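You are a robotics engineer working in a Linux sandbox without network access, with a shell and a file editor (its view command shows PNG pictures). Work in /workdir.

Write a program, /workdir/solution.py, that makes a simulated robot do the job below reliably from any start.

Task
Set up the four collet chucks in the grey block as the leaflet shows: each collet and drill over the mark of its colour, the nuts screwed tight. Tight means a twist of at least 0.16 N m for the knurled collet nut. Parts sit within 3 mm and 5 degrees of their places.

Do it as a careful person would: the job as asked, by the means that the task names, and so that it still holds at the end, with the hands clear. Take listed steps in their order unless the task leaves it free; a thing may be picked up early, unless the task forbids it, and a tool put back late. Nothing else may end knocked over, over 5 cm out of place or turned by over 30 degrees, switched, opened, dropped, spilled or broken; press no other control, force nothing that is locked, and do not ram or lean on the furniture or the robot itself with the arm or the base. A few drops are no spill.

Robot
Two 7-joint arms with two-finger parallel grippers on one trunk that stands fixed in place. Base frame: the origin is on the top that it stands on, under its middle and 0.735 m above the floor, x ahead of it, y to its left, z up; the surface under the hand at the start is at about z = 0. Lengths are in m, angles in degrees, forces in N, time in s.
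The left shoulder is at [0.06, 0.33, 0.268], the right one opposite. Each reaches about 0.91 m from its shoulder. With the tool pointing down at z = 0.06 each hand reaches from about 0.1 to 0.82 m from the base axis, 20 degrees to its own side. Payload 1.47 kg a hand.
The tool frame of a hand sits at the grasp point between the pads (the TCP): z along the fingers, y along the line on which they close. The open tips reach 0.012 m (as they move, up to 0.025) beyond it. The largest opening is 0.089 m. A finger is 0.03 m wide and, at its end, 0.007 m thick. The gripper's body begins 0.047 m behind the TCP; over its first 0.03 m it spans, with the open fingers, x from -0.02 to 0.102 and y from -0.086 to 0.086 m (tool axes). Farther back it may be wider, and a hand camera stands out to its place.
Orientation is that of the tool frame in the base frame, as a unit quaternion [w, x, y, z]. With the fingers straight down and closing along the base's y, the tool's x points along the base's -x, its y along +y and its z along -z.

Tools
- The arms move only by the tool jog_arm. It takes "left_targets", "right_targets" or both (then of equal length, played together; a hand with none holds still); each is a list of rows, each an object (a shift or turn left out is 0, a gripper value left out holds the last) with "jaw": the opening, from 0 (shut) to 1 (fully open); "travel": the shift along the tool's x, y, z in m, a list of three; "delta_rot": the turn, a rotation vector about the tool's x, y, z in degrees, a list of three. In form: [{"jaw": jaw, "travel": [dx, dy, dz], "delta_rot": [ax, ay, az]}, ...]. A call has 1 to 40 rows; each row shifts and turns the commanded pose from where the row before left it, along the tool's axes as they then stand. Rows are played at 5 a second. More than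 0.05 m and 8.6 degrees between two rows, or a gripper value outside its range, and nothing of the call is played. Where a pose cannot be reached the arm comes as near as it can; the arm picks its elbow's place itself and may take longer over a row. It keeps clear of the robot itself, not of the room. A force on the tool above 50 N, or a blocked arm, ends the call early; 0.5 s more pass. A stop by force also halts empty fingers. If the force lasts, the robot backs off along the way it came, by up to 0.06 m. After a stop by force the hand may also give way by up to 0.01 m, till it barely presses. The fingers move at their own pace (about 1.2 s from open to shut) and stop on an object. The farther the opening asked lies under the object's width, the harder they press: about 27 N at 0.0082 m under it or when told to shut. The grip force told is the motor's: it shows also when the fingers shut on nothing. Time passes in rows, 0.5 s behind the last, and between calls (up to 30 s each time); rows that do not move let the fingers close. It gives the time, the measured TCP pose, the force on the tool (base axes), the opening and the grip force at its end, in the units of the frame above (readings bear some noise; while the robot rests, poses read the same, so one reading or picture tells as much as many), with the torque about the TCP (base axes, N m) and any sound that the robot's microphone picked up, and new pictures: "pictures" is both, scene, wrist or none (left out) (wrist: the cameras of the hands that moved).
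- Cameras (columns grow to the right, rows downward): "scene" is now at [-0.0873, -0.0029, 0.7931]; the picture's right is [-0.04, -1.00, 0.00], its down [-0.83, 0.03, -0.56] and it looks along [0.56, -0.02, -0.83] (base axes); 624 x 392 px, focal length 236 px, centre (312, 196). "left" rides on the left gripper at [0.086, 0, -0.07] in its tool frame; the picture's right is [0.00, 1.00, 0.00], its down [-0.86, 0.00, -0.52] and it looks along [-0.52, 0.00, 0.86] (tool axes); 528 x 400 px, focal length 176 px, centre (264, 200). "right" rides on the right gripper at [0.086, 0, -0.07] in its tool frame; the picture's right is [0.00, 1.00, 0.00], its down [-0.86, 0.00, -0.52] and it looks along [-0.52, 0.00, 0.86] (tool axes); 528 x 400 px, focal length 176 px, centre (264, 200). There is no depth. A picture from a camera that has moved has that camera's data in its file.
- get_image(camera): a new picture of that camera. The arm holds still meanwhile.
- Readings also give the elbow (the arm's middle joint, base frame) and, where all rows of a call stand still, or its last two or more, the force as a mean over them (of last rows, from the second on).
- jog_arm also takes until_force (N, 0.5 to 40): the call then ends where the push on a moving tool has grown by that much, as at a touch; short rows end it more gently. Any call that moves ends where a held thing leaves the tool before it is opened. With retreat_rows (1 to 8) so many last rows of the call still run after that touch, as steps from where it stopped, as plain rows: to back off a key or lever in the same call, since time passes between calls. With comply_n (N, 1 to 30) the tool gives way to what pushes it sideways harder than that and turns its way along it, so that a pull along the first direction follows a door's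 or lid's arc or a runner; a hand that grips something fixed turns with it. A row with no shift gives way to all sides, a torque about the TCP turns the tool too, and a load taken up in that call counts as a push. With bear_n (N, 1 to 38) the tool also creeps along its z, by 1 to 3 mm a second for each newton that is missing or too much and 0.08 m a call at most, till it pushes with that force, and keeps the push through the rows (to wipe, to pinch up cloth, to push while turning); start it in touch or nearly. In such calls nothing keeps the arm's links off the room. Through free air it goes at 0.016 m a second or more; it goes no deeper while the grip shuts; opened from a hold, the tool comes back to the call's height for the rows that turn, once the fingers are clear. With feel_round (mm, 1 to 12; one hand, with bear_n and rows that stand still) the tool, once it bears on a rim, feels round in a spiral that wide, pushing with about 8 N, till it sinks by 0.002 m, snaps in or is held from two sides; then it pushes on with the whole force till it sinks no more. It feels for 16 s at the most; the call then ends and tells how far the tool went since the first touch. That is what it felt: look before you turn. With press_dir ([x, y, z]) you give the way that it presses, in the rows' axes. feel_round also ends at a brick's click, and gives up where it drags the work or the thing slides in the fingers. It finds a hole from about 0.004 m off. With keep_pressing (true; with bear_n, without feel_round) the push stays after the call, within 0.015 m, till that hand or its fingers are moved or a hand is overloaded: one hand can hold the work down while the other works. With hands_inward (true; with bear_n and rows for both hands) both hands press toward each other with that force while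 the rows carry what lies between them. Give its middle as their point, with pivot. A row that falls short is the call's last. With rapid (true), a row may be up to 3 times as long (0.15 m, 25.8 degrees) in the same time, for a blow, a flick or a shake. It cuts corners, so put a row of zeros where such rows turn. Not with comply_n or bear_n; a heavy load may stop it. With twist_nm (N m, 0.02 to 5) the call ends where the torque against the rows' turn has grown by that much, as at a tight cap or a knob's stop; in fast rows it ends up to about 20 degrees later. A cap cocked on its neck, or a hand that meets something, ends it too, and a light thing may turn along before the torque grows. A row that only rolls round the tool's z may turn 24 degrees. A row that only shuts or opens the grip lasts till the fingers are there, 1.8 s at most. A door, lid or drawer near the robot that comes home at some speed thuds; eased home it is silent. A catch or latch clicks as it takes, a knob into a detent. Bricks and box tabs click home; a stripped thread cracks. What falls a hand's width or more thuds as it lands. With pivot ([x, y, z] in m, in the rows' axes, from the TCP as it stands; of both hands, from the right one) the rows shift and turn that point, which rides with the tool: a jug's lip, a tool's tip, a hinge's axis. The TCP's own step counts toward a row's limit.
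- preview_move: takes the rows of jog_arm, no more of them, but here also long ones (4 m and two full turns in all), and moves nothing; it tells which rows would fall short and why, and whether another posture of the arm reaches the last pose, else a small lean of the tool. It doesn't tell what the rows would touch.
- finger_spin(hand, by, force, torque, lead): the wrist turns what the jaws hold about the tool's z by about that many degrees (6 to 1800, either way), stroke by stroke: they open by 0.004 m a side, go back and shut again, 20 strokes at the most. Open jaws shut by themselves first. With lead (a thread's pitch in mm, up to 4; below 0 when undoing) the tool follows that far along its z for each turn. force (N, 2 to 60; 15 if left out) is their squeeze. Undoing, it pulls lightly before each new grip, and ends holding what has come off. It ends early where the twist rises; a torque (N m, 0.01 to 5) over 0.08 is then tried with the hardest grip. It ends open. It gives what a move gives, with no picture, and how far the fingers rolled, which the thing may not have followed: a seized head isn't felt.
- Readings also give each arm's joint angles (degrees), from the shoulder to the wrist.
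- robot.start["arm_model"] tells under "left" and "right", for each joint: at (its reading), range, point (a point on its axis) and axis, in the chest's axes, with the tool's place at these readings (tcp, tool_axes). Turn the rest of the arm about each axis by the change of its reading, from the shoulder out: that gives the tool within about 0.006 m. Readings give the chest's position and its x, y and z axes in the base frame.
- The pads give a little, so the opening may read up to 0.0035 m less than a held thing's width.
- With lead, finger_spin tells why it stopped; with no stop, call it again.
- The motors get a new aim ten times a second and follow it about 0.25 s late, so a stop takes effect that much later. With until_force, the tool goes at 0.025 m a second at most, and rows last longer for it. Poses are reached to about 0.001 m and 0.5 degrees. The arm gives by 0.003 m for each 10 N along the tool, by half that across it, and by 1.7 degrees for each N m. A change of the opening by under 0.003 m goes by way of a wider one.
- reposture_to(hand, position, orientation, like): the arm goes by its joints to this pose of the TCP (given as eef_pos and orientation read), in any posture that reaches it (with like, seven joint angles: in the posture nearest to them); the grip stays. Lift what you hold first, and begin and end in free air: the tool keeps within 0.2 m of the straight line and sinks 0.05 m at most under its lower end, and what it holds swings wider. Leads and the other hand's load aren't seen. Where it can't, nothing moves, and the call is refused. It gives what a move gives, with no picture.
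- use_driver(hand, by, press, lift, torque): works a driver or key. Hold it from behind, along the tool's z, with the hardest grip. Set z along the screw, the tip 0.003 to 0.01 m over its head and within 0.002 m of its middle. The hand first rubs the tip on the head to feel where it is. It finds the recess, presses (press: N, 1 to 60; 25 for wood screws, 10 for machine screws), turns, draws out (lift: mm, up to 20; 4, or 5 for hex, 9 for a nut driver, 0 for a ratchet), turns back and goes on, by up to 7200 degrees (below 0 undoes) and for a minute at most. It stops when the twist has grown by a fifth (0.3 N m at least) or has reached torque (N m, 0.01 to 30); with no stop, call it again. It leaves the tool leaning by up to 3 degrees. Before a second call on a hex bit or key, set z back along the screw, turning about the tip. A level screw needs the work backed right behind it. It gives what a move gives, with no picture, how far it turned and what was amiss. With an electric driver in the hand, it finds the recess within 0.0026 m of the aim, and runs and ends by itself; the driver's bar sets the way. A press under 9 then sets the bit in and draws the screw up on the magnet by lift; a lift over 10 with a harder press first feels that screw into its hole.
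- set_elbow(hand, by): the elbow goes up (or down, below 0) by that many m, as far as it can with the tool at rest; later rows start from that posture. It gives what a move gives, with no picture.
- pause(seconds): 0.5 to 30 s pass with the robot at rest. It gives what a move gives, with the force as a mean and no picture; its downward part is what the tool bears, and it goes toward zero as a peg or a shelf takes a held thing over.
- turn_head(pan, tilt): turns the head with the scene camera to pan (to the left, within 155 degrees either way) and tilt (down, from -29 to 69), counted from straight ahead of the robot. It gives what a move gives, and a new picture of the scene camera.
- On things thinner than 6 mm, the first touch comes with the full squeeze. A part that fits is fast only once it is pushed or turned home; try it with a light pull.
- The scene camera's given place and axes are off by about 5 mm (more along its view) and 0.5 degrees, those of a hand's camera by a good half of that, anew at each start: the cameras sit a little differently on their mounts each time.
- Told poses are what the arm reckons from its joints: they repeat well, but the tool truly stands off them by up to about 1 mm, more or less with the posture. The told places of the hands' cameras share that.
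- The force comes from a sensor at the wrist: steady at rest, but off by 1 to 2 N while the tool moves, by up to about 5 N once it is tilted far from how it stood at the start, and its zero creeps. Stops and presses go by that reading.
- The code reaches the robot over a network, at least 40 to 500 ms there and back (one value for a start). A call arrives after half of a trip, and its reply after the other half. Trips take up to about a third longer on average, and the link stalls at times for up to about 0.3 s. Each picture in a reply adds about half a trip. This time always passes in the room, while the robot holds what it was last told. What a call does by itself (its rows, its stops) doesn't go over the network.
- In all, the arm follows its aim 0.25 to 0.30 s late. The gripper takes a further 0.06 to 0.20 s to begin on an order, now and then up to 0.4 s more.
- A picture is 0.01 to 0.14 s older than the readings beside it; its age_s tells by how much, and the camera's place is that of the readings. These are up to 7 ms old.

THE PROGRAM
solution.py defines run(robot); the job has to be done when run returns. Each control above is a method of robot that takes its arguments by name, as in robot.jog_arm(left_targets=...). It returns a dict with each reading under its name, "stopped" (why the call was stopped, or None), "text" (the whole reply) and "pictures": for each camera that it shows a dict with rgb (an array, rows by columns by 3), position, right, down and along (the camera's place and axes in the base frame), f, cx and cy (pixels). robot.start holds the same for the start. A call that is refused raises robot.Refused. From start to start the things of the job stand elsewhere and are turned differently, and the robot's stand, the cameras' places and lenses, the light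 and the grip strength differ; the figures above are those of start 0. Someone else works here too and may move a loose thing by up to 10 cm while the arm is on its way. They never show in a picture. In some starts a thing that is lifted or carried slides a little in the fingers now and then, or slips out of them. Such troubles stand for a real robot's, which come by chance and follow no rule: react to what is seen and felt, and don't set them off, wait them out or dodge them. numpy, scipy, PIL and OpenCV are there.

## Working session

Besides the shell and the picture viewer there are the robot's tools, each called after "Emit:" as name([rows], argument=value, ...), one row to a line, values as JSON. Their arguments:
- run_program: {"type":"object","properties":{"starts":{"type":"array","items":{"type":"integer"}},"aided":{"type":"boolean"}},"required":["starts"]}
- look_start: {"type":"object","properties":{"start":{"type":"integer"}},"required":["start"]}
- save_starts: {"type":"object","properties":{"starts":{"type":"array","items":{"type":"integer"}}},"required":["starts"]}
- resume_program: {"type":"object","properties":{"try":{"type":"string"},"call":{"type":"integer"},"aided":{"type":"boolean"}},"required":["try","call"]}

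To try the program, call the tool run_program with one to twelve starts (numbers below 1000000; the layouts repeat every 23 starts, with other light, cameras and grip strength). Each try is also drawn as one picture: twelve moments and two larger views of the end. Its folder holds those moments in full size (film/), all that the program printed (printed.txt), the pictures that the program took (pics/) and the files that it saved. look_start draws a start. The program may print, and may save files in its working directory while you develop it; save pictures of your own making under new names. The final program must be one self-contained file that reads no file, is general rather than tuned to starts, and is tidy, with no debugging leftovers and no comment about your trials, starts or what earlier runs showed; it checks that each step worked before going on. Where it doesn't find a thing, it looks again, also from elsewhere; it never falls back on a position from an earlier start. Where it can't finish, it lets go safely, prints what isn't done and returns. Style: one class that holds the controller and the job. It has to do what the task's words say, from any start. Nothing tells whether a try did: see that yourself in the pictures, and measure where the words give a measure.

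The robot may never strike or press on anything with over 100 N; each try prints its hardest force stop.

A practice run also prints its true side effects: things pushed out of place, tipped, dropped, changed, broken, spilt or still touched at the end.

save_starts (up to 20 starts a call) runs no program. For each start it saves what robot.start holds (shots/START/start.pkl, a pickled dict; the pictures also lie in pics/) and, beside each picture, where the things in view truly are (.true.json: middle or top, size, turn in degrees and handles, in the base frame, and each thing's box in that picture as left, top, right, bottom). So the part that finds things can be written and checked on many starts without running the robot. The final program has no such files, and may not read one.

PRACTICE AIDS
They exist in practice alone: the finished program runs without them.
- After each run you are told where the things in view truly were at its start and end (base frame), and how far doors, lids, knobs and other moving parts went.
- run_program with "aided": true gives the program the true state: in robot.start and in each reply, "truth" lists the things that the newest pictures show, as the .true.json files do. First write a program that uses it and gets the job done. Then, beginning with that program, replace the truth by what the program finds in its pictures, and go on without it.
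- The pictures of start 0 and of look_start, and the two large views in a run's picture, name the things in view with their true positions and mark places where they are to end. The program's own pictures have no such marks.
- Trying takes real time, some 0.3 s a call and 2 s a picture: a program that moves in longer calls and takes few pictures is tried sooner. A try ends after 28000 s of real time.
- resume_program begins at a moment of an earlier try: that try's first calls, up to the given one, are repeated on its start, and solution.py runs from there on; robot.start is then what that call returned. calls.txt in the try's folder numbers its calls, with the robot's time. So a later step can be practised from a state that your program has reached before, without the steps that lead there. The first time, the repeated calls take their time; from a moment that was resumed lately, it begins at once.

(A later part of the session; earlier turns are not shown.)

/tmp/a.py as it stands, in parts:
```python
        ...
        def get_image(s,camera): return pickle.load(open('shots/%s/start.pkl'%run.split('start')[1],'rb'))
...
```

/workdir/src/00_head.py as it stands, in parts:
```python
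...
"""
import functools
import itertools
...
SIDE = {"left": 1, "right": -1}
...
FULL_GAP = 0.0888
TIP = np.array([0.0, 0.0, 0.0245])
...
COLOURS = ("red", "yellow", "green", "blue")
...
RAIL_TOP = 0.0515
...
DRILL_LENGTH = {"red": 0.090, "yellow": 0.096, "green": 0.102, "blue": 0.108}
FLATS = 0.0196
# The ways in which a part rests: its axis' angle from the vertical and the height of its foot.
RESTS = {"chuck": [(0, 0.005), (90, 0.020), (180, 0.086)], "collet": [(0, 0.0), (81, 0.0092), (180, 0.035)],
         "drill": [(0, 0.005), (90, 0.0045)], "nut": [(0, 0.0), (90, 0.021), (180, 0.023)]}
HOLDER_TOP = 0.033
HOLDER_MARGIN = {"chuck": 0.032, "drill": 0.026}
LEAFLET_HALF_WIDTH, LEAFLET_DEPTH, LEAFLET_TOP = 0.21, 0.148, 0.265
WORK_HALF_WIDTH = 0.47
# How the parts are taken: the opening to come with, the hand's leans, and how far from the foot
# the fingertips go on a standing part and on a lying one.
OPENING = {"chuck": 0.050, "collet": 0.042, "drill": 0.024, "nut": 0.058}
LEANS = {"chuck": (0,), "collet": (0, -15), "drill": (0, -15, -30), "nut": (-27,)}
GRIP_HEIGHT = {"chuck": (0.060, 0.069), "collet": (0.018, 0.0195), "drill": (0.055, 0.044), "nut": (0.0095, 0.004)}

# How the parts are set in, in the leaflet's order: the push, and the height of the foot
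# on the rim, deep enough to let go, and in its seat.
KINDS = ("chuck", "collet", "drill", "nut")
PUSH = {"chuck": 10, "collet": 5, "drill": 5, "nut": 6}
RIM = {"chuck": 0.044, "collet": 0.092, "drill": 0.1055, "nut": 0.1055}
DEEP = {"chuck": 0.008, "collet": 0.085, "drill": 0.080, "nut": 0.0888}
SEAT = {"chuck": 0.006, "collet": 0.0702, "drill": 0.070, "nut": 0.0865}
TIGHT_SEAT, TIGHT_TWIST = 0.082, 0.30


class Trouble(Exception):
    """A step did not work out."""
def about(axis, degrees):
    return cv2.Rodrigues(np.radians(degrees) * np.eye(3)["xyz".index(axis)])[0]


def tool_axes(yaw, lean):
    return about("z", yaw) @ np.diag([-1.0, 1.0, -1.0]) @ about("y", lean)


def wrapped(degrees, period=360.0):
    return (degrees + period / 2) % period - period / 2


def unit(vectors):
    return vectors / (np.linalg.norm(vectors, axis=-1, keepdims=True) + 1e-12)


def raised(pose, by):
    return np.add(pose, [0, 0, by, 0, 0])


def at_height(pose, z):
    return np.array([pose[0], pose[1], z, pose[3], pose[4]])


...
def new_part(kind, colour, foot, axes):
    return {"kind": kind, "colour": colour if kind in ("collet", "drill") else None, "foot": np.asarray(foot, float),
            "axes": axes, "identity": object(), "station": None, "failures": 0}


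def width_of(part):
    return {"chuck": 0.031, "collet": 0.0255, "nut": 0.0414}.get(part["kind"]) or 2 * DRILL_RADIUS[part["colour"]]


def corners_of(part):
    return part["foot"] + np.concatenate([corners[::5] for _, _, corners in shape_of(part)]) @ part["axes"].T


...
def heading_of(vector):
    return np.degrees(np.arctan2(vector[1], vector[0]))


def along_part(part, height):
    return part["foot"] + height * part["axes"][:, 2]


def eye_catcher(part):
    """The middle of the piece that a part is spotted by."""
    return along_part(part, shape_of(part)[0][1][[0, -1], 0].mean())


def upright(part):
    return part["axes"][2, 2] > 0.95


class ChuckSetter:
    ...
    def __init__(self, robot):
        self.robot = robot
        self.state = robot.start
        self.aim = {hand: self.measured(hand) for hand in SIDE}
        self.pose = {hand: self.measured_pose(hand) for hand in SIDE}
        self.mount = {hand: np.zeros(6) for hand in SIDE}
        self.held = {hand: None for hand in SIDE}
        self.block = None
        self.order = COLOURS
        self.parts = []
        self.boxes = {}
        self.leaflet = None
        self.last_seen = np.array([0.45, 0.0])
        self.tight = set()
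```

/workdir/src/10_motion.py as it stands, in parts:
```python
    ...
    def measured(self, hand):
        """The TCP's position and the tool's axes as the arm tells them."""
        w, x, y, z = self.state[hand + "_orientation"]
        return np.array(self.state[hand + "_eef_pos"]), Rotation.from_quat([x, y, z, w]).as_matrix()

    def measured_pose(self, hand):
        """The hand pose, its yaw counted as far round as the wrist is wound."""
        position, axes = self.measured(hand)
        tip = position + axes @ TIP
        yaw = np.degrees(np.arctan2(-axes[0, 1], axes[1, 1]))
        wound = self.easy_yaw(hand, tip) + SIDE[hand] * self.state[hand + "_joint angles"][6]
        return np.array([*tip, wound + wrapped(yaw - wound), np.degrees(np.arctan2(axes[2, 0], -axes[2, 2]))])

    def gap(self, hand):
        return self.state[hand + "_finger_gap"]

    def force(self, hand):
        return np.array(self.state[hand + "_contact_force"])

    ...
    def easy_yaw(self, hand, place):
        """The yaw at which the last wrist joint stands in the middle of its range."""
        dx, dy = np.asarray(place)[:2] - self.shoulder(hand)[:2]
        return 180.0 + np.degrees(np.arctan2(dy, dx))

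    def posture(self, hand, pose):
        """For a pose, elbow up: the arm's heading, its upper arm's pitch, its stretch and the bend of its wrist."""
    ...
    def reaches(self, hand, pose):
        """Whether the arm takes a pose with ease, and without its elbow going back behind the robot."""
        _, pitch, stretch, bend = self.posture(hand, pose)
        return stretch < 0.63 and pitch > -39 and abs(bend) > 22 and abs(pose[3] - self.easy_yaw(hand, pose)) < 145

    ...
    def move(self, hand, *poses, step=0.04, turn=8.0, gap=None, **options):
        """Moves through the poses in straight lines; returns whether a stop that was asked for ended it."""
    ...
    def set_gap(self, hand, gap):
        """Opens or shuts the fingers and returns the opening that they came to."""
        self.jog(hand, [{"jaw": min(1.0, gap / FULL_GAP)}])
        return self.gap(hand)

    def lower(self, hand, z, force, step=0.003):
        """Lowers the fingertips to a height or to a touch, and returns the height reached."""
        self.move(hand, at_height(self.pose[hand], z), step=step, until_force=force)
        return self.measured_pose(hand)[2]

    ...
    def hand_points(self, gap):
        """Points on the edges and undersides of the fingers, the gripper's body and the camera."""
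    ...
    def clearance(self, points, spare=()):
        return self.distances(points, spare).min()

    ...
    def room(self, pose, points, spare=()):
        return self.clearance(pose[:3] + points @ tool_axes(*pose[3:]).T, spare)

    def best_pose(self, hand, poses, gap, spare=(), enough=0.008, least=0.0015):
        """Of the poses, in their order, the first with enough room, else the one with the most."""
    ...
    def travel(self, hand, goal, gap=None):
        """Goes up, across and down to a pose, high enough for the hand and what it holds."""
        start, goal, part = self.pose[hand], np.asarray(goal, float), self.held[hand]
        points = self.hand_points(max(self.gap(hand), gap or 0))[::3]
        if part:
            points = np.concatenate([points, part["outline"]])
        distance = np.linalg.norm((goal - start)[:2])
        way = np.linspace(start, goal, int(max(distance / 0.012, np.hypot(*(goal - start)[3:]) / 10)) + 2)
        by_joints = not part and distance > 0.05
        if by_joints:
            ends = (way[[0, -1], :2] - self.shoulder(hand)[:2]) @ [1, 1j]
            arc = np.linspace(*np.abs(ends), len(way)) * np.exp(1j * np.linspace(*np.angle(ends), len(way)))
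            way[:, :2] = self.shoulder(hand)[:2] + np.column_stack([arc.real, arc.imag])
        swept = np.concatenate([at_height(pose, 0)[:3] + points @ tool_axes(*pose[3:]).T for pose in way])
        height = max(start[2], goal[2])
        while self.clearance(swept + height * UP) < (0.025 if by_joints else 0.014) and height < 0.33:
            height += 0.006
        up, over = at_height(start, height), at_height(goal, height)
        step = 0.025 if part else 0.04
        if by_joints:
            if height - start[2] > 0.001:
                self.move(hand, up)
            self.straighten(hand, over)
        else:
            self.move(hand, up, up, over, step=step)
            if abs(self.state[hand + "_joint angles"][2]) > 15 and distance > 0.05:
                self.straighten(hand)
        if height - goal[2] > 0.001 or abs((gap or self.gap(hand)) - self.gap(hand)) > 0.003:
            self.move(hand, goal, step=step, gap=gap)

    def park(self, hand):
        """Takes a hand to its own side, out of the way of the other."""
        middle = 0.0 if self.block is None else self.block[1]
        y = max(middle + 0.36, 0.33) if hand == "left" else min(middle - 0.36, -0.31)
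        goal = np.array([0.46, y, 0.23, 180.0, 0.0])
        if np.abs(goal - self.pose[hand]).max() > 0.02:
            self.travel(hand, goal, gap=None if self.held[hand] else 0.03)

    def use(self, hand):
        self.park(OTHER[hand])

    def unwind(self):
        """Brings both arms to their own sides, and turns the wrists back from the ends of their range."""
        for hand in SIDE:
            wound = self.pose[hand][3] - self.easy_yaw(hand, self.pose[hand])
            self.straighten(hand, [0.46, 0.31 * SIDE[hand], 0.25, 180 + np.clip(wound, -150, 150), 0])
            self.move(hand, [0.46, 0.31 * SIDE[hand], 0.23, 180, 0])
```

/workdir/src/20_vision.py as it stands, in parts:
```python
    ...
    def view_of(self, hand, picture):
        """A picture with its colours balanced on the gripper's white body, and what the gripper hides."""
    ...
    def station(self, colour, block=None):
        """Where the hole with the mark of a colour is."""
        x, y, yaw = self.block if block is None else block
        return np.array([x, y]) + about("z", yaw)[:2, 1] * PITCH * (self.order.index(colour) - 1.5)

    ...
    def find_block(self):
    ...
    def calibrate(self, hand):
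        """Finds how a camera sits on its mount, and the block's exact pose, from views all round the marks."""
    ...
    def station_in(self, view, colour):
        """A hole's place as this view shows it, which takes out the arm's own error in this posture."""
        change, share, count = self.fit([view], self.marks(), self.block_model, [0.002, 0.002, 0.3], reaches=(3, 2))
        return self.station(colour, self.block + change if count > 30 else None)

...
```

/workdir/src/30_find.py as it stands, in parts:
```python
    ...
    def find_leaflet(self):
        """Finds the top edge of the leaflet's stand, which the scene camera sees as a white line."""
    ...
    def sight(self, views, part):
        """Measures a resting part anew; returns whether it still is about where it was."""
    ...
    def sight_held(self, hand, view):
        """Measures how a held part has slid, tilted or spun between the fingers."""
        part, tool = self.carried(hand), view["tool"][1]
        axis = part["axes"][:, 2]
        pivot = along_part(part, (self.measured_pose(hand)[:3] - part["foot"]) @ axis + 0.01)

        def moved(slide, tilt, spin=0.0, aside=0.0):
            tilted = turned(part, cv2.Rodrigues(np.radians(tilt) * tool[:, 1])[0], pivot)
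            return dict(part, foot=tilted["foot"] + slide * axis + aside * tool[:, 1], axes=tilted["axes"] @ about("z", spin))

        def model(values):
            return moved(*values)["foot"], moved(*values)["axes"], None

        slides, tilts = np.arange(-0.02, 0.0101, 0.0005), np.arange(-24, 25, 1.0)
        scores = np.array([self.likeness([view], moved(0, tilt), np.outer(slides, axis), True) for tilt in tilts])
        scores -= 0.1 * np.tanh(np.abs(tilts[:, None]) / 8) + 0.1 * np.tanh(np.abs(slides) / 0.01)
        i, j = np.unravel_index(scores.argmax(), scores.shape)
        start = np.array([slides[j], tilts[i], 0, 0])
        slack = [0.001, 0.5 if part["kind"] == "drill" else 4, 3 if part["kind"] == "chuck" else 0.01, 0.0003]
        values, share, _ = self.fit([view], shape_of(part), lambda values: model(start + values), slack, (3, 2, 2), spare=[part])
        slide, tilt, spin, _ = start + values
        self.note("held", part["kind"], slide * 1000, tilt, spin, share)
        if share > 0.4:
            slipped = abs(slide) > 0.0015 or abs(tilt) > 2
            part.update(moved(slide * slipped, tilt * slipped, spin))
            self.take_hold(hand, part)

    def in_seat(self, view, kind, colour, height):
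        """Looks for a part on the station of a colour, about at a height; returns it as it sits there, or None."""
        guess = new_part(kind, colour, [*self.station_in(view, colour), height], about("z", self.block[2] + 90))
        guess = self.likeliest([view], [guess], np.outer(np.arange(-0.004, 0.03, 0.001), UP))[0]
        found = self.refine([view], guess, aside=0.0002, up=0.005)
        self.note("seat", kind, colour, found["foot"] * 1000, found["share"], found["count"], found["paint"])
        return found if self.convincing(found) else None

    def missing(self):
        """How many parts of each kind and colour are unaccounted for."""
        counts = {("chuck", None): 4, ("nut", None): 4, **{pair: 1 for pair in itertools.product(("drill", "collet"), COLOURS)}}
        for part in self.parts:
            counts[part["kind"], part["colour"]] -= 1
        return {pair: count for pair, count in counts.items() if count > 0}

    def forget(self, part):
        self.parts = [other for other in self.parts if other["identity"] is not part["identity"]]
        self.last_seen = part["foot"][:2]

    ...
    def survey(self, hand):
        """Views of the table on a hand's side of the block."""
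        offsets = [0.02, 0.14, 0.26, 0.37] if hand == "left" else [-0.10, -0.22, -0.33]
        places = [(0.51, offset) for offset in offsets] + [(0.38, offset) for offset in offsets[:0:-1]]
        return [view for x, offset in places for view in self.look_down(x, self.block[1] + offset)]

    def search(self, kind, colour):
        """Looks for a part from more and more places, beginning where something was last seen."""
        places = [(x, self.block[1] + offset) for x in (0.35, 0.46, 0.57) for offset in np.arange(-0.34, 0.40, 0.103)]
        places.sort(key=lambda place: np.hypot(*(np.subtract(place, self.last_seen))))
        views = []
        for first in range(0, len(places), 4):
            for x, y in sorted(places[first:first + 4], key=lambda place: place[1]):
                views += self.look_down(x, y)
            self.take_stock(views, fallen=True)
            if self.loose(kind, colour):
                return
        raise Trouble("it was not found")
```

```bash
cd /workdir; python3 - <<'E'
s=open('src/00_head.py').read()
s=s.replace('''# the fingertips go on a standing part and on a lying one.''','''# the fingertips go to take a standing part, to raise a lying one and to lay it elsewhere.''')
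s=s.replace('''GRIP_HEIGHT = {"chuck": (0.060, 0.069), "collet": (0.018, 0.0195), "drill": (0.055, 0.044), "nut": (0.0095, 0.004)}''','''GRIP_HEIGHT = {"chuck": (0.060, 0.069, 0.073), "collet": (0.018, 0.0195, 0.022), "drill": (0.055, 0.044, 0.05),
               "nut": (0.0095, 0.004, 0.010)}''')
s=s.replace('''"station": None, "failures": 0}''','''"station": None, "bad yaws": []}''')
s=s.replace("        self.tight = set()\n","        self.failures = collections.Counter()\n        self.tight = set()\n").replace("import functools","import collections\nimport functools")
open('src/00_head.py','w').write(s)

s=open('src/10_motion.py').read()
s=s.replace('''np.concatenate([points, part["outline"]])''','''np.concatenate([points, corners_of(part["grip"])])''')
s=s.replace('''        if height - goal[2] > 0.001 or abs((gap or self.gap(hand)) - self.gap(hand)) > 0.003:
            self.move(hand, goal, step=step, gap=gap)
''','''        if gap and abs(gap - self.gap(hand)) > 0.003:
            self.set_gap(hand, gap)
        if height > max(goal[2], TALLEST_LOOSE) + 0.001:
            self.move(hand, at_height(goal, max(goal[2], TALLEST_LOOSE)), step=step)
        if self.pose[hand][2] > goal[2] + 0.001 and self.lower(hand, goal[2], 6, step=0.005) > goal[2] + 0.004:
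            raise Trouble("the %s hand met something on its way down" % hand)
''')
open('src/10_motion.py','w').write(s)
s=open('src/00_head.py').read()
s=s.replace("HOLDER_TOP = 0.033\n","HOLDER_TOP, TALLEST_LOOSE = 0.033, 0.12\n")
open('src/00_head.py','w').write(s)
E
cat > src/40_job.py <<'E'

    # ------------------------------------------------------------------ taking a part

    def loose(self, kind, colour):
        return [part for part in self.parts if part["kind"] == kind and part["colour"] in (None, colour) and not part["station"]]

    def placed(self, kind, colour):
        return next((part for part in self.parts if part["kind"] == kind and part["station"] == colour), None)

    def may_work_at(self, hand, place):
        """Whether a place is far enough from the other, parked hand and from the ends of the table."""
        return -0.16 < SIDE[hand] * (place[1] - self.block[1]) < WORK_HALF_WIDTH + 0.04 * SIDE[hand]

    def awkwardness(self, hand, pose, yaw=180.0):
        """Grows as a pose turns from a yaw, and as the upper arm comes down towards the leaflet."""
        return abs(pose[3] - yaw) + 4 * max(0.0, self.posture(hand, np.asarray(pose, float))[1] - 28)

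    def grasp_at(self, hand, part, height, yaw, lean):
        """The pose with the fingertips on a part's axis, or as near to it as what the part rests on allows."""
        tip, easy = along_part(part, height), self.easy_yaw(hand, part["foot"])
        if not upright(part):
            floor = max(corners_of(part)[:, 2].min(), 0.0) + (-0.001 if part["kind"] == "drill" else 0.0015)
            tip[2] = max(tip[2] - 0.008 * (lean == 0), floor + 0.015 * abs(np.sin(np.radians(lean))))
        return np.array([*tip, easy + wrapped(yaw - easy), lean])

    def direct_grasps(self, hand, part):
        """The grasps, best first, from which a part can go straight into its seat."""
        kind, axis = part["kind"], part["axes"][:, 2]
        if not upright(part):
            tilt = np.degrees(np.arccos(axis[2]))
            poses = [self.grasp_at(hand, part, GRIP_HEIGHT[kind][1], heading_of(axis), tilt + lean) for lean in (-38, -33, -44)]
            return [pose for pose in poses if pose[4] < 62 and abs(pose[3] - self.easy_yaw(hand, pose)) < RAISING_SPREAD]
        turn = wrapped(self.block[2] + 90 - heading_of(part["axes"][:, 0]), 180) if kind == "chuck" else 0.0

        def cost(pose):
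            eye = pose[:3] + tool_axes(*pose[3:]) @ (CAMERA - TIP)
            hidden = self.clearance(np.linspace(eye_catcher(part), eye, 30)[5:], [part]) < 0.004
            failed = sum(abs(wrapped(pose[3] - yaw, 180)) < 25 for yaw in part["bad yaws"])
            return self.awkwardness(hand, pose, 180 - 10 * SIDE[hand] - turn / 2) - 4 * pose[4] + 200 * (hidden + failed)

        return sorted((self.grasp_at(hand, part, GRIP_HEIGHT[kind][0], yaw, lean)
                       for yaw in range(0, 360, 10) for lean in LEANS[kind]), key=cost)

    def turning_grasps(self, hand, part):
        """The grasps with which a fallen part can be laid down anew."""
        axis, height, easy = part["axes"][:, 2], GRIP_HEIGHT[part["kind"]][2], self.easy_yaw(hand, part["foot"])
        if axis[2] < -0.95:
            return [self.grasp_at(hand, part, height, easy + turn, lean)
                    for lean, spread in ((52, RAISING_SPREAD), (0, 120)) for turn in sorted(range(-spread, spread + 1, 10), key=abs)]
        poses = [self.grasp_at(hand, part, height, heading_of(axis) + turn, 0) for turn in (0, 180)]
        return [] if upright(part) else sorted(poses, key=lambda pose: self.awkwardness(hand, pose, easy))

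    def choose_grasp(self, hand, part, grasps):
        if self.may_work_at(hand, part["foot"]):
            return self.best_pose(hand, grasps(hand, part), OPENING[part["kind"]], spare=[part])

    def come_round(self, hand, part, grasps):
        """Brings the open fingers round a part, following it if it has been moved a little."""
        for _ in range(4):
            pose = self.choose_grasp(hand, part, grasps)
            if pose is None:
                raise Trouble("there is no room to take it")
            hover = corners_of(part)[:, 2].max() + 0.018 + 0.015 * abs(np.sin(np.radians(pose[4])))
            self.travel(hand, at_height(pose, hover), gap=OPENING[part["kind"]])
            for lowered in (False, True):
                before = dict(part)
                if not self.sight([self.look(hand)], part):
                    self.forget(part)
                    raise Trouble("it is no longer where it was seen")
                turn = 0.0 if abs(part["axes"][2, 2]) > 0.95 else wrapped(heading_of(part["axes"][:, 2]) - heading_of(before["axes"][:, 2]))
                shift = (part["foot"] + about("z", turn) @ (pose[:3] - before["foot"]) - pose[:3])[:2]
                if np.linalg.norm(shift) > 0.004:
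                    break
                pose = pose + [*shift, 0, turn, 0]
                if np.linalg.norm(shift) > 0.0004 or abs(turn) > 1:
                    self.move(hand, at_height(pose, self.pose[hand][2]))
                if lowered:
                    return
                if self.lower(hand, pose[2], 4, step=0.005) > pose[2] + 0.0035:
                    part["bad yaws"].append(pose[3])
                    break
            self.move(hand, at_height(self.pose[hand], hover), step=0.015)
        raise Trouble("the fingers did not get round it")

    def pick(self, hand, part, grasps):
        self.use(hand)
        self.come_round(hand, part, grasps)
        if abs(self.set_gap(hand, 0) - width_of(part)) > 0.0035:
            self.set_gap(hand, OPENING[part["kind"]])
            self.forget(part)
            raise Trouble("the fingers did not close on it")
        part["taken at"] = self.pose[hand]
        self.take_hold(hand, part)
        self.move(hand, raised(self.pose[hand], 0.04), step=0.012)

    def take_hold(self, hand, part):
        """Notes how a part sits between the fingers, which bring its axis into their middle plane."""
        tip, tool = self.measured_pose(hand)[:3], self.measured(hand)[1]
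        axes = tool.T @ part["axes"]
        squared = cv2.Rodrigues(np.cross(axes[:, 2], unit(axes[:, 2] * [1, 0, 1])))[0]
        part["grip"] = new_part(part["kind"], part["colour"], tool.T @ (part["foot"] - tip) * [1, 0, 1], squared @ axes)
        self.held[hand] = part

    def carried(self, hand, pose=None):
        """A copy of the held part, where it is with the hand as it stands or in a pose."""
        part, pose = self.held[hand], pose if pose is None else np.asarray(pose, float)
        tip, tool = (self.measured_pose(hand)[:3], self.measured(hand)[1]) if pose is None else (pose[:3], tool_axes(*pose[3:]))
        return dict(part, foot=tip + tool @ part["grip"]["foot"], axes=tool @ part["grip"]["axes"])

    def still_holds(self, hand):
        return self.gap(hand) > 0.4 * width_of(self.held[hand])

    def let_go(self, hand):
        """Opens the fingers and lifts them off the part, which is returned as it was left."""
        part = self.held[hand]
        part.update(self.carried(hand))
        self.set_gap(hand, OPENING[part["kind"]])
        self.held[hand] = None
        self.move(hand, raised(self.pose[hand], 0.03), step=0.015)
        return part

    def put_down(self, hand, pose):
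        self.travel(hand, raised(pose, 0.04))
        self.lower(hand, pose[2] - 0.004, 4)
        self.let_go(hand)

    def lay_down(self, hand):
        """Lays the held part on a free spot with its top towards the arm, from where it can be raised."""
        part = self.held[hand]
        tilts = [np.degrees(np.arccos(np.clip(self.carried(hand, [0, 0, 0, 0, lean])["axes"][2, 2], -1, 1))) for lean in range(-45, 46)]
        lean = np.abs(np.subtract(tilts, 180 if tilts[45] > 160 else RESTS[part["kind"]][1][0])).argmin() - 45
        level = self.carried(hand, [0, 0, 0, 0, lean])
        next_grasps = self.turning_grasps if tilts[45] > 160 else self.direct_grasps
        spots = [(x, self.block[1] + SIDE[hand] * y) for x in np.arange(0.40, 0.59, 0.03) for y in np.arange(-0.09, 0.38, 0.03)]
        spots.sort(key=lambda spot: np.hypot(*(spot - self.pose[hand][:2])))
        points = self.hand_points(OPENING[part["kind"]])
        for margin, turn in itertools.product((0.025, 0.01), (0, -25, 25)):
            for spot in spots:
                easy = self.easy_yaw(hand, spot)
                yaw = easy + wrapped(turn - heading_of(level["axes"][:, 2]) * (tilts[45] <= 160))
                pose = np.array([*spot, -corners_of(level)[:, 2].min(), np.clip(yaw, easy - 144, easy + 144), lean])
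                laid = self.carried(hand, pose)
                if (self.reaches(hand, pose) and self.clearance(corners_of(laid)) > margin and self.room(pose, points) > 0.008
                        and self.best_pose(hand, next_grasps(hand, laid)[:1], OPENING[part["kind"]], enough=margin, least=margin) is not None):
                    return self.put_down(hand, pose)
        raise Trouble("there is no free spot to lay it on")

    # ------------------------------------------------------------------ setting a part in

    def holding(self, hand, foot, yaw):
        """The pose that holds the part upright with its foot at a point."""
        axis = self.held[hand]["grip"]["axes"][:, 2]
        lean = np.degrees(np.arctan2(axis[0], -axis[2]))
        return np.array([*(foot - self.carried(hand, [0, 0, 0, yaw, lean])["foot"]), yaw, lean])

    def flats_along_rails(self, hand, yaw):
        """The nearest yaw at which the held chuck's flats lie along the rails."""
        chuck = self.carried(hand, self.holding(hand, np.zeros(3), yaw))
        return yaw + wrapped(self.block[2] + 90 - heading_of(chuck["axes"][:, 0]), 180)

    def seating_yaw(self, hand, colour):
        kind = self.held[hand]["kind"]
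        yaws = [self.flats_along_rails(hand, yaw) for yaw in (90, 270)] if kind == "chuck" else range(90, 271, 10)
        poses = [self.holding(hand, [*self.station(colour), SEAT[kind]], yaw) for yaw in yaws]
        pose = self.best_pose(hand, sorted(poses, key=lambda pose: self.awkwardness(hand, pose)), OPENING[kind], enough=0.004)
        if pose is None:
            raise Trouble("there is no room to set it in")
        return pose[3]

    def insert(self, hand, colour):
        """Lowers the held part into its seat, feeling round for it where it does not go in at once."""
        kind, yaw = self.held[hand]["kind"], self.seating_yaw(hand, colour)
        entry = {"chuck": RAIL_TOP, "nut": SEAT["drill"] + DRILL_LENGTH[colour]}.get(kind, RIM[kind])
        self.travel(hand, self.holding(hand, [*self.station(colour), entry + 0.018], yaw))
        view = self.look(hand)
        self.sight_held(hand, view)
        place, above = self.station_in(view, colour), entry + 0.006
        offsets, turns, offset, turn = list(PECKS), [2.5, -2.5, 5, -5, 8, -8], np.zeros(2), 0.0
        while offsets and turns:
            aim = place + about("z", yaw)[:2, :2] @ offset
            yaw = self.flats_along_rails(hand, yaw) if kind == "chuck" else yaw
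            over = self.holding(hand, [*aim, above], yaw + turn)
            if over[2] > self.pose[hand][2]:
                self.move(hand, at_height(self.pose[hand], over[2]), step=0.006)
            self.move(hand, at_height(over, self.pose[hand][2]), step=0.004, turn=2)
            self.lower(hand, over[2] - above + SEAT[kind] - 0.004, PUSH[kind])
            if not self.still_holds(hand):
                raise Trouble("it slipped out of the fingers")
            if self.carried(hand)["foot"][2] > DEEP[kind]:
                self.sight_held(hand, self.look(hand))
            height = self.carried(hand)["foot"][2]
            self.note("lowered", kind, colour, offset * 1000, turn, height * 1000, self.force(hand))
            if height < DEEP[kind]:
                return
            if kind == "chuck" and height < 0.016:
                turn, above = turns.pop(0), 0.016
            else:
                offset, above = offsets.pop(0), max(height, RIM[kind]) + 0.004
        raise Trouble("it did not go into its seat")

    def check_seat(self, hand, part, colour):
        """Looks whether a part that was let go sits in its seat, and notes it as set or as loose."""
        self.forget(part)
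        kind = part["kind"]
        found = self.in_seat(self.look(hand), kind, colour, SEAT[kind])
        if not found:
            self.travel(hand, [*self.station(colour) + [0.02, 0], 0.2, 180, 0], gap=FULL_GAP)
            found = self.in_seat(self.look(hand), kind, colour, SEAT[kind])
        if found:
            self.parts.append(found)
        if not found or found["foot"][2] > SEAT[kind] + 0.0028:
            raise Trouble("it does not sit in its seat")
        found["station"], found["foot"][2] = colour, SEAT[kind]

    def bring(self, part, colour):
        """Takes a part to the station of a colour, or, if it lies awkwardly, lays it where it can be taken."""
        on_left = self.station(colour)[1] > 0.03 if part["kind"] == "nut" else part["kind"] != "chuck"
        for grasps, hand in itertools.product((self.direct_grasps, self.turning_grasps), list(SIDE)[::1 if on_left else -1]):
            if self.choose_grasp(hand, part, grasps) is not None:
                break
        else:
            self.forget(part)
            raise Trouble("there is no room to take it")
        self.pick(hand, part, grasps)
        if grasps == self.turning_grasps:
            return self.lay_down(hand)
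        try:
            self.insert(hand, colour)
        except Trouble:
            if self.still_holds(hand) or np.hypot(*(self.pose[hand][:2] - self.station(colour))) > 0.02:
                raise
        self.check_seat(hand, self.let_go(hand), colour)

    def set_all(self, kind):
        """One step of the leaflet: a part of a kind goes to each station that is ready for it."""
        below = KINDS[:KINDS.index(kind)]
        while True:
            colours = [colour for colour in self.order if all(self.placed(other, colour) for other in below)
                       and not self.placed(kind, colour) and self.failures[kind, colour] < 8]
            if not colours:
                return
            colours.sort(key=lambda colour: self.station(colour)[1] * (1 if kind in ("collet", "drill") else -1))
            colour = min(colours, key=lambda colour: self.failures[kind, colour] // 4)
            self.failures[kind, colour] += 1
            try:
                if (kind, None) in self.missing() and self.failures[kind, colour] > 1 or not self.loose(kind, colour):
                    self.search(kind, colour)
                part = max(self.loose(kind, colour), key=lambda part: (not upright(part), part["foot"][1]))
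                if not part["colour"] and not upright(part):
                    colour = min(colours, key=lambda colour: abs(self.station(colour)[1] - part["foot"][1]))
                self.bring(part, colour)
            except (Trouble, self.robot.Refused) as trouble:
                print("The %s for the %s mark: %s" % (kind, colour, trouble))
                self.recover()

    def recover(self):
        """After a mishap, leaves both hands empty and above everything."""
        for hand in SIDE:
            try:
                if self.held[hand] and self.still_holds(hand):
                    self.put_down(hand, self.held[hand]["taken at"])
            except (Trouble, self.robot.Refused) as trouble:
                print("The %s could not be put back: %s" % (self.held[hand]["kind"], trouble))
                self.lower(hand, 0.02, 4)
            if self.held[hand]:
                self.forget(self.carried(hand))
                self.held[hand] = None
            if self.state[hand + "_finger_force"] > 3:
                self.set_gap(hand, self.gap(hand) + 0.012)
            if self.pose[hand][2] < 0.19:
                self.move(hand, at_height(self.pose[hand], 0.2), step=0.02)

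    # ------------------------------------------------------------------ screwing

    def twist(self, hand, centre):
        """The torque on the hand about the vertical through a place."""
        lever = self.measured(hand)[0] - [*centre, 0.0]
        return self.state[hand + "_ft_torque"][2] + np.cross(lever, self.force(hand))[2]

    def stroke(self, hand, pose_at, first, last):
        """Turns the nut between the open fingers by one stroke; returns how far it went and the twist that it took."""
        centre = pose_at(first)[:2]
        self.move(hand, pose_at(first))
        idle = self.twist(hand, centre)
        if abs(self.set_gap(hand, 0) - NUT_WIDTH) > 0.0035:
            raise Trouble("the fingers did not close on it")
        while self.pose[hand][3] > last + 0.5 and self.twist(hand, centre) - idle < TIGHT_TWIST:
            if self.twist(hand, centre) - idle < 0.1 and self.pose[hand][3] > last + 4:
                self.move(hand, pose_at(last), twist_nm=0.18)
                if self.twist(hand, centre) - idle >= 0.1 or self.pose[hand][3] < last + 0.5:
                    continue
            self.move(hand, pose_at(max(last, self.pose[hand][3] - 4)))
        loaded = self.twist(hand, centre)
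        self.note("stroke", first - self.pose[hand][3], loaded - idle, self.force(hand))
        self.set_gap(hand, SCREWING_GAP)
        return first - self.pose[hand][3], loaded - self.twist(hand, centre)

    def tighten(self, colour):
        """Screws a nut down. The drill is too long to go inside the hand, so the hand leans and swings round it."""
        nut = self.placed("nut", colour)
        hand = "left" if nut["foot"][1] > 0.03 else "right"
        points, own = self.hand_points(SCREWING_GAP), [self.placed(kind, colour) for kind in ("chuck", "collet", "nut")]

        def pose_at(yaw):
            return np.array([*nut["foot"][:2], SCREWING_HEIGHT, yaw, SCREWING_LEAN])

        def end_of_swing(sense):
            for yaw in middle + sense * np.arange(1, 71):
                pose = pose_at(yaw)
                if not self.reaches(hand, pose) or self.posture(hand, pose)[1] > pitch or self.room(pose, points, own) < 0.004:
                    break
            return yaw - sense

        middle = 180 + self.block[2]
        pitch = max(42.0, self.posture(hand, pose_at(middle))[1] + 5)
        first, last = end_of_swing(1), end_of_swing(-1)
        self.note("swing", colour, hand, first, last, pitch)
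        if first - last < 12:
            raise Trouble("there is no room to turn it")
        self.use(hand)
        self.travel(hand, pose_at(middle), gap=SCREWING_GAP)
        total, twist = 0.0, 0.0
        while twist < 0.85 * TIGHT_TWIST and total < 1500:
            turn, twist = self.stroke(hand, pose_at, first, last)
            total += max(turn, 10)
        self.move(hand, pose_at(middle))
        self.move(hand, raised(pose_at(middle), 0.045), step=0.015)
        found = self.in_seat(self.look(hand), "nut", colour, TIGHT_SEAT, nut)
        self.note("screwed", colour, total, twist)
        if twist < 0.85 * TIGHT_TWIST:
            raise Trouble("it did not come tight")
        if found and found["foot"][2] > TIGHT_SEAT + 0.003:
            raise Trouble("it jammed before it was down")
        self.tight.add(colour)

    def tighten_all(self):
        for colour in sorted(self.order, key=lambda colour: self.station(colour)[1]) * 2:
            if self.placed("nut", colour) and colour not in self.tight:
                try:
                    self.tighten(colour)
                except (Trouble, self.robot.Refused) as trouble:
                    print("The nut at the %s mark: %s" % (colour, trouble))
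                    self.recover()

    # ------------------------------------------------------------------ the job

    def get_bearings(self):
        self.unwind()
        self.find_leaflet()
        self.find_block()
        views = []
        for hand in SIDE:
            self.use(hand)
            self.calibrate(hand)
            views += self.survey(hand)
        self.take_stock(views, fallen=False)

    def report(self):
        undone = ["the %s at the %s mark is not set" % pair for pair in itertools.product(KINDS, COLOURS) if not self.placed(*pair)]
        undone += ["the nut at the %s mark is not tight" % colour for colour in COLOURS if colour not in self.tight]
        print("Not done: " + "; ".join(undone) + "." if undone else "All four chucks are set up and their nuts are tight.")

    def run(self):
        try:
            self.get_bearings()
            for kind in KINDS:
                self.set_all(kind)
            self.tighten_all()
            for hand in SIDE:
                self.park(hand)
        except (Trouble, self.robot.Refused) as trouble:
            print("Stopped: %s" % trouble)
        self.report()
E
python3 - <<'E'
s=open('/workdir/src/00_head.py').read()
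s=s.replace("TIGHT_SEAT, TIGHT_TWIST = 0.082, 0.30\n",'''PECKS = 0.001 * np.array([(0, 0), (2.2, 0), (-2.2, 0), (0, 2), (0, -2), (2, 2), (-2, 2), (-2, -2), (2, -2), (4.4, 0), (-4.4, 0),
                          (6.5, 0), (-6.5, 0)])

SCREWING_HEIGHT, SCREWING_LEAN, SCREWING_GAP = 0.089, -40.0, 0.05
TIGHT_SEAT, TIGHT_TWIST = 0.082, 0.30
''').replace("FLATS = 0.0196\n","FLATS, NUT_WIDTH = 0.0196, 0.0414\n").replace('"nut": 0.0414}','"nut": NUT_WIDTH}').replace("UP = np","CAMERA = np.array([0.086, 0.0, -0.07])\nUP = np").replace("\n# How the parts are set in","RAISING_SPREAD = 45\n\n# How the parts are set in")
open('/workdir/src/00_head.py','w').write(s)
s=open('/workdir/src/30_find.py').read()
s=s.replace('''    def in_seat(self, view, kind, colour, height):
        """Looks for a part on the station of a colour, about at a height; returns it as it sits there, or None."""
        guess = new_part(kind, colour, [*self.station_in(view, colour), height], about("z", self.block[2] + 90))
''','''    def in_seat(self, view, part, colour, height):
        """Looks for a part on the station of a colour, about at a height; returns it as it sits there, or None."""
        guess = dict(part, foot=np.array([*self.station_in(view, colour), height]), axes=about("z", self.block[2] + 90))
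''').replace('self.note("seat", kind, colour','self.note("seat", part["kind"], colour')
s=s.replace('''        part, tool = self.carried(hand), view["tool"][1]
''','''        if not self.still_holds(hand):
            raise Trouble("it slipped out of the fingers")
        part, tool = self.carried(hand), view["tool"][1]
''').replace('''            part.update(moved(slide * slipped, tilt * slipped, spin))
            self.take_hold(hand, part)
''','''            self.held[hand].update(moved(slide * slipped, tilt * slipped, spin))
            self.take_hold(hand, self.held[hand])
''').replace('''            if self.loose(kind, colour):
                return
        raise Trouble("it was not found")
''','''            if not {(kind, None), (kind, colour)} & set(self.missing()):
                break
        if not self.loose(kind, colour):
            self.failures[kind, colour] += 3
            raise Trouble("it was not found")
''')
open('/workdir/src/30_find.py','w').write(s)
s=open('/workdir/src/40_job.py').read()
s=s.replace("self.look(hand), kind, colour, SEAT[kind])","self.look(hand), part, colour, SEAT[kind])").replace('"nut", colour, TIGHT_SEAT, nut)','nut, colour, TIGHT_SEAT)')
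open('/workdir/src/40_job.py','w').write(s)
E
cat > dev/wrap.py <<'E'


import pickle, traceback, time
CN={'six':'red','eight':'yellow','ten':'green','twelve':'blue'}
def fmt(x): return np.round(x,2).tolist() if isinstance(x,(np.ndarray,float,np.floating)) else x
class Spy:
    def __init__(s,robot): s.r=robot; s.start=robot.start; s.Refused=robot.Refused; s.n=0; s.job=None; s.truth=robot.start.get('truth',[])
    def __getattr__(s,name):
        def call(**k):
            s.n+=1; r=getattr(s.r,name)(**k)
            if r.get('truth') and name=='get_image': s.truth=r['truth']
            if name!='get_image':
                for l in r['text'].split('\n'):
                    if l and not l.startswith(('left_','right_','chest','head','time_s','left joints allow','right joints allow','stops so','hardest')) and 'as was asked' not in l and 'amount asked' not in l: s.job.note('   >',name,l[:160])
                if r['right_elbow'][1]<-0.42: s.job.note('   ELBOW',r['right_elbow'],r['right_joint angles'])
            return r
        return call
class Dev(ChuckSetter):
    count=0
    def note(self,*a):
        if a[0]=='sight':
            f=a[2]; a=('sight',f['kind'],f['colour'],(f['foot']-a[1]['foot'])*1000,f['share'],f['count'],f['paint'],*self.err(f))
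        print('%4d %6.1f'%(self.robot.n,self.state['time_s']),*map(fmt,a),file=open('log.txt','a'))
    def err(self,p):
        L={'chuck':.086,'collet':.035,'nut':.023}.get(p['kind']) or DRILL_LENGTH[p['colour']]; c=along_part(p,L/2)
        T=[t for t in self.robot.truth if t['name'].split()[-1]==p['kind'] and CN.get(t['name'].split()[0])==p['colour']]
        if not T: return ()
        t=min(T,key=lambda t:np.linalg.norm(t['centre']-c)); return 'err',((c-t['centre'])*1000).round(1),'tilt',t['tilt'],'yaw',t['yaw']
    def look(self,hand):
        r=self.robot.get_image(camera=hand); self.count+=1
        st=traceback.extract_stack(limit=2)[0].name
        pickle.dump(dict(hand=hand,tag=st,call=self.robot.n,pic=dict(r['pictures'][hand]),truth=r.get('truth',[]),state={k:v for k,v in self.state.items() if k not in('pictures','truth','text')},mount=self.mount[hand],block=self.block,self=self.snap()),open('v%03d.pkl'%self.count,'wb'))
        return self.view_of(hand,r['pictures'][hand])
    def snap(self): return {k:v for k,v in self.__dict__.items() if k not in('robot','state')}
    def mark(self,name):
        self.note('==',name,'v%03d'%self.count); pickle.dump(self.snap(),open('s%04d.pkl'%self.robot.n,'wb'))
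    def take_stock(self,views,fallen):
        t=time.process_time(); super().take_stock(views,fallen); self.note('stock',time.process_time()-t,self.missing(),[(p['kind'],p['colour'],(p['foot']*1000).round().tolist(),p['axes'][:,2].round(2).tolist()) for p in self.parts if not upright(p) or (p['foot'][2]>0.01 and not p['station'])])
    def bring(self,part,colour):
        self.mark('bring %s %s from %s'%(part['kind'],colour,(part['foot']*1000).round())); super().bring(part,colour)
    def pick(self,hand,part,grasps):
        super().pick(hand,part,grasps); self.note('picked',hand,part['taken at']*[1000,1000,1000,1,1],self.gap(hand)*1000,self.state[hand+'_joint angles'])
    def tighten(self,colour):
        self.mark('tighten '+colour); super().tighten(colour); self.note('true',*self.err(dict(self.placed('nut',colour),foot=self.placed('nut',colour)['foot']*[1,1,0]+[0,0,TIGHT_SEAT])))
    def check_seat(self,hand,part,colour):
        super().check_seat(hand,part,colour); self.note('true',*self.err(self.placed(part['kind'],colour)))
    def recover(self):
        self.note('TROUBLE',traceback.format_exc().strip().split('\n')[-1][:150],[f.name for f in traceback.extract_tb(__import__('sys').exc_info()[2])]); super().recover(); self.mark('recovered')
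def make(robot,cls=None):
    spy=Spy(robot); job=(cls or Dev)(spy); spy.job=job; return job
E
cat > dev/main.py <<'E'
def run(robot):
    make(robot).run()
E
cat > build.sh <<'E'
#!/bin/bash
cd /workdir
cat src/00_head.py <(echo) src/10_motion.py <(echo) src/20_vision.py src/30_find.py src/40_job.py dev/wrap.py ${1:-dev/main.py} > solution.py
python3 -c "import solution"; python3 -m pyflakes solution.py 2>/dev/null
E
chmod +x build.sh; ./build.sh; df -h /workdir | tail -1; du -sh runs
```

```text
/dev/vda        252G  2.0G   80G   3% /
541M	runs
```

Emit:
run_program(starts=[0,7,8,14], aided=true)

```text
start 0: the program ran to its end; ended at 1372 s after 740 calls; force stops 0; side effects: none; picture: runs/018_start0/film.png
truly, at the start (base frame, m): collet chuck middle [0.496, -0.284, 0.048], turned -176.0 degrees; six millimetre collet middle [0.476, 0.22, 0.018], turned 105.0 degrees; six millimetre drill middle [0.377, 0.282, 0.05], turned 116.0 degrees; collet chuck middle [0.462, -0.207, 0.048], turned 134.0 degrees; eight millimetre collet middle [0.539, 0.255, 0.018], turned 128.0 degrees; eight millimetre drill middle [0.343, 0.351, 0.053], turned 116.0 degrees; collet chuck middle [0.422, -0.316, 0.048], turned -146.0 degrees; ten millimetre collet middle [0.537, 0.426, 0.018], turned 56.0 degrees; ten millimetre drill middle [0.394, 0.248, 0.056], turned 116.0 degrees; collet chuck middle [0.389, -0.24, 0.048], turned 79.0 degrees; twelve millimetre collet middle [0.536, 0.309, 0.018], turned 114.0 degrees; twelve millimetre drill middle [0.36, 0.317, 0.059], turned 116.0 degrees; knurled collet nut middle [0.538, -0.102, 0.012], turned 16.0 degrees; knurled collet nut middle [0.482, -0.032, 0.012], turned 26.0 degrees; knurled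 collet nut middle [0.543, 0.04, 0.012], turned -29.0 degrees; knurled collet nut middle [0.556, 0.148, 0.012], turned 22.0 degrees
truly, at the end (base frame, m): collet chuck middle [0.41, 0.003, 0.049], turned -92.0 degrees; six millimetre collet middle [0.41, -0.073, 0.088], turned 113.0 degrees; six millimetre drill middle [0.41, -0.073, 0.115], turned 144.0 degrees; collet chuck middle [0.41, 0.152, 0.049], turned 88.0 degrees; eight millimetre collet middle [0.41, 0.003, 0.088], turned 158.0 degrees; eight millimetre drill middle [0.41, 0.003, 0.118], turned 134.0 degrees; collet chuck middle [0.41, -0.073, 0.049], turned -92.0 degrees; ten millimetre collet middle [0.41, 0.078, 0.088], turned 67.0 degrees; ten millimetre drill middle [0.41, 0.078, 0.121], turned 126.0 degrees; collet chuck middle [0.41, 0.078, 0.049], turned 88.0 degrees; twelve millimetre collet middle [0.41, 0.152, 0.088], turned 124.0 degrees; twelve millimetre drill middle [0.41, 0.152, 0.124], turned 124.0 degrees; knurled collet nut middle [0.41, -0.073, 0.094], turned 4.0 degrees; knurled collet nut middle [0.41, 0.003, 0.094], turned 17.0 degrees; knurled collet nut middle [0.41, 0.078, 0.094], turned -99.0 degrees; knurled collet nut middle [0.41, 0.152, 0.094], turned 34.0 degrees
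The drill for the blue mark: it is no longer where it was seen
All four chucks are set up and their nuts are tight.

start 7: the program ran to its end; ended at 1141 s after 638 calls; force stops 0; side effects: none; picture: runs/018_start7/film.png
truly, at the start (base frame, m): collet chuck middle [0.433, -0.406, 0.048], turned -166.0 degrees; six millimetre collet middle [0.541, 0.094, 0.018], turned 95.0 degrees; six millimetre drill middle [0.371, 0.187, 0.05], turned 89.0 degrees; collet chuck middle [0.386, -0.337, 0.048], turned 144.0 degrees; eight millimetre collet middle [0.499, 0.149, 0.018], turned 101.0 degrees; eight millimetre drill middle [0.373, 0.263, 0.053], turned 89.0 degrees; collet chuck middle [0.366, -0.451, 0.048], turned -136.0 degrees; ten millimetre collet middle [0.507, 0.221, 0.018], turned 66.0 degrees; ten millimetre drill middle [0.37, 0.149, 0.056], turned 89.0 degrees; collet chuck middle [0.319, -0.381, 0.048], turned 89.0 degrees; twelve millimetre collet middle [0.434, 0.232, 0.018], turned 77.0 degrees; twelve millimetre drill middle [0.372, 0.225, 0.059], turned 89.0 degrees; knurled collet nut middle [0.531, -0.201, 0.012], turned 28.0 degrees; knurled collet nut middle [0.467, -0.085, 0.012], turned 22.0 degrees; knurled collet nut middle [0.552, -0.108, 0.012], turned 19.0 degrees; knurled collet nut middle [0.502, 0.002, 0.012], turned 28.0 degrees
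truly, at the end (base frame, m): collet chuck middle [0.41, -0.097, 0.049], turned -92.0 degrees; six millimetre collet middle [0.41, -0.172, 0.088], turned 104.0 degrees; six millimetre drill middle [0.411, -0.172, 0.115], turned 99.0 degrees; collet chuck middle [0.41, 0.053, 0.049], turned 88.0 degrees; eight millimetre collet middle [0.41, -0.097, 0.088], turned 105.0 degrees; eight millimetre drill middle [0.41, -0.097, 0.118], turned 98.0 degrees; collet chuck middle [0.41, -0.172, 0.049], turned -92.0 degrees; ten millimetre collet middle [0.507, 0.221, 0.018], turned 66.0 degrees; ten millimetre drill middle [0.372, 0.149, 0.056], turned 89.0 degrees; collet chuck middle [0.319, -0.381, 0.048], turned 89.0 degrees; twelve millimetre collet middle [0.41, 0.053, 0.088], turned 86.0 degrees; twelve millimetre drill middle [0.409, 0.053, 0.124], turned 98.0 degrees; knurled collet nut middle [0.531, -0.201, 0.012], turned 28.0 degrees; knurled collet nut middle [0.41, -0.097, 0.094], turned 29.0 degrees; knurled collet nut middle [0.41, -0.172, 0.094], turned 9.0 degrees; knurled collet nut middle [0.41, 0.053, 0.094], turned -4.0 degrees
The chuck for the green mark: there is no room to take it
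The chuck for the green mark: there is no room to take it
The chuck for the green mark: there is no room to take it
The chuck for the green mark: there is no room to take it
The chuck for the green mark: there is no room to take it
The chuck for the green mark: there is no room to take it
The chuck for the green mark: there is no room to take it
The chuck for the green mark: there is no room to take it
The drill for the red mark: it is no longer where it was seen
The drill for the blue mark: there is no room to take it
The nut for the yellow mark: there is no room to take it
The nut for the yellow mark: there is no room to take it
The nut for the yellow mark: there is no room to take it
The nut for the yellow mark: there is no room to take it
Not done: the chuck at the green mark is not set; the collet at the green mark is not set; the drill at the green mark is not set; the nut at the green mark is not set; the nut at the green mark is not tight.

start 8: the program ran to its end; ended at 1541 s after 785 calls; force stops 0; side effects: none; picture: runs/018_start8/film.png
truly, at the start (base frame, m): collet chuck middle [0.542, -0.267, 0.048], turned 168.0 degrees; six millimetre collet middle [0.549, 0.306, 0.018], turned 67.0 degrees; collet chuck middle [0.53, -0.184, 0.048], turned 118.0 degrees; eight millimetre collet middle [0.419, 0.363, 0.018], turned 52.0 degrees; collet chuck middle [0.463, -0.279, 0.048], turned -162.0 degrees; ten millimetre collet middle [0.441, 0.413, 0.018], turned 108.0 degrees; ten millimetre drill middle [0.24, 0.306, 0.056], turned 71.0 degrees; collet chuck middle [0.451, -0.196, 0.048], turned 63.0 degrees; twelve millimetre collet middle [0.431, 0.294, 0.018], turned 64.0 degrees; knurled collet nut middle [0.542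, -0.092, 0.012], turned -14.0 degrees; knurled collet nut middle [0.471, 0.007, 0.012], turned -26.0 degrees; knurled collet nut middle [0.544, 0.037, 0.012], turned -28.0 degrees; knurled collet nut middle [0.557, 0.116, 0.012], turned -10.0 degrees; chuck board middle [0.497, -0.232, 0.017], turned 98.0 degrees; leaflet middle [0.212, -0.036, 0.133], turned 87.0 degrees
truly, at the end (base frame, m): collet chuck middle [0.41, 0.002, 0.049], turned 88.0 degrees; six millimetre collet middle [0.41, -0.073, 0.088], turned 73.0 degrees; six millimetre drill middle [0.41, -0.073, 0.115], turned 100.0 degrees; collet chuck middle [0.41, 0.153, 0.049], turned 88.0 degrees; eight millimetre collet middle [0.41, 0.003, 0.088], turned 44.0 degrees; eight millimetre drill middle [0.41, 0.003, 0.118], turned 60.0 degrees; collet chuck middle [0.41, -0.073, 0.049], turned -92.0 degrees; ten millimetre collet middle [0.41, 0.078, 0.088], turned 116.0 degrees; ten millimetre drill middle [0.41, 0.079, 0.121], turned 79.0 degrees; collet chuck middle [0.41, 0.078, 0.049], turned 88.0 degrees; twelve millimetre collet middle [0.41, 0.153, 0.088], turned 75.0 degrees; twelve millimetre drill middle [0.41, 0.153, 0.124], turned 79.0 degrees; knurled collet nut middle [0.41, -0.073, 0.094], turned -24.0 degrees; knurled collet nut middle [0.41, 0.002, 0.094], turned -27.0 degrees; knurled collet nut middle [0.41, 0.078, 0.094], turned -99.0 degrees; knurled collet nut middle [0.41, 0.153, 0.094], turned -2.0 degrees
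The drill for the red mark: it is no longer where it was seen
The drill for the red mark: it is no longer where it was seen
The drill for the red mark: it is no longer where it was seen
The drill for the red mark: it is no longer where it was seen
All four chucks are set up and their nuts are tight.

start 14: the program ran to its end; ended at 1144 s after 692 calls; force stops 0; side effects: none; picture: runs/018_start14/film.png
truly, at the start (base frame, m): collet chuck middle [0.551, -0.299, 0.048], turned 180.0 degrees; six millimetre collet middle [0.515, 0.213, 0.018], turned 126.0 degrees; six millimetre drill middle [0.352, 0.329, 0.05], turned 104.0 degrees; collet chuck middle [0.523, -0.22, 0.048], turned 130.0 degrees; eight millimetre collet middle [0.441, 0.392, 0.018], turned 89.0 degrees; eight millimetre drill middle [0.334, 0.402, 0.053], turned 104.0 degrees; collet chuck middle [0.476, -0.326, 0.048], turned -150.0 degrees; ten millimetre collet middle [0.554, 0.322, 0.018], turned 125.0 degrees; ten millimetre drill middle [0.362, 0.292, 0.056], turned 104.0 degrees; collet chuck middle [0.447, -0.247, 0.048], turned 75.0 degrees; twelve millimetre collet middle [0.452, 0.28, 0.018], turned 92.0 degrees; twelve millimetre drill middle [0.343, 0.365, 0.059], turned 104.0 degrees; knurled collet nut middle [0.531, -0.09, 0.012], turned 15.0 degrees; knurled collet nut middle [0.532, 0.004, 0.012], turned -19.0 degrees; knurled collet nut middle [0.51, 0.079, 0.012], turned 11.0 degrees; knurled collet nut middle [0.484, 0.151, 0.012], turned -2.0 degrees
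truly, at the end (base frame, m): collet chuck middle [0.41, 0.003, 0.049], turned 88.0 degrees; six millimetre collet middle [0.41, -0.073, 0.088], turned 133.0 degrees; six millimetre drill middle [0.41, -0.073, 0.115], turned 142.0 degrees; collet chuck middle [0.41, 0.153, 0.049], turned 92.0 degrees; eight millimetre collet middle [0.41, 0.003, 0.088], turned 99.0 degrees; eight millimetre drill middle [0.41, 0.003, 0.118], turned 141.0 degrees; collet chuck middle [0.41, -0.072, 0.049], turned -91.0 degrees; ten millimetre collet middle [0.41, 0.077, 0.088], turned 134.0 degrees; ten millimetre drill middle [0.41, 0.077, 0.121], turned 113.0 degrees; collet chuck middle [0.41, 0.077, 0.049], turned 88.0 degrees; twelve millimetre collet middle [0.41, 0.152, 0.088], turned 107.0 degrees; twelve millimetre drill middle [0.343, 0.365, 0.059], turned 104.0 degrees; knurled collet nut middle [0.531, -0.09, 0.012], turned 15.0 degrees; knurled collet nut middle [0.41, -0.072, 0.094], turned 49.0 degrees; knurled collet nut middle [0.41, 0.003, 0.094], turned 78.0 degrees; knurled collet nut middle [0.41, 0.077, 0.094], turned 7.0 degrees
The drill for the blue mark: it is no longer where it was seen
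The drill for the blue mark: it is no longer where it was seen
The drill for the blue mark: it is no longer where it was seen
The drill for the blue mark: it is no longer where it was seen
The drill for the blue mark: it is no longer where it was seen
The drill for the blue mark: it is no longer where it was seen
The drill for the blue mark: it is no longer where it was seen
The drill for the blue mark: it is no longer where it was seen
Not done: the drill at the blue mark is not set; the nut at the blue mark is not set; the nut at the blue mark is not tight.
```

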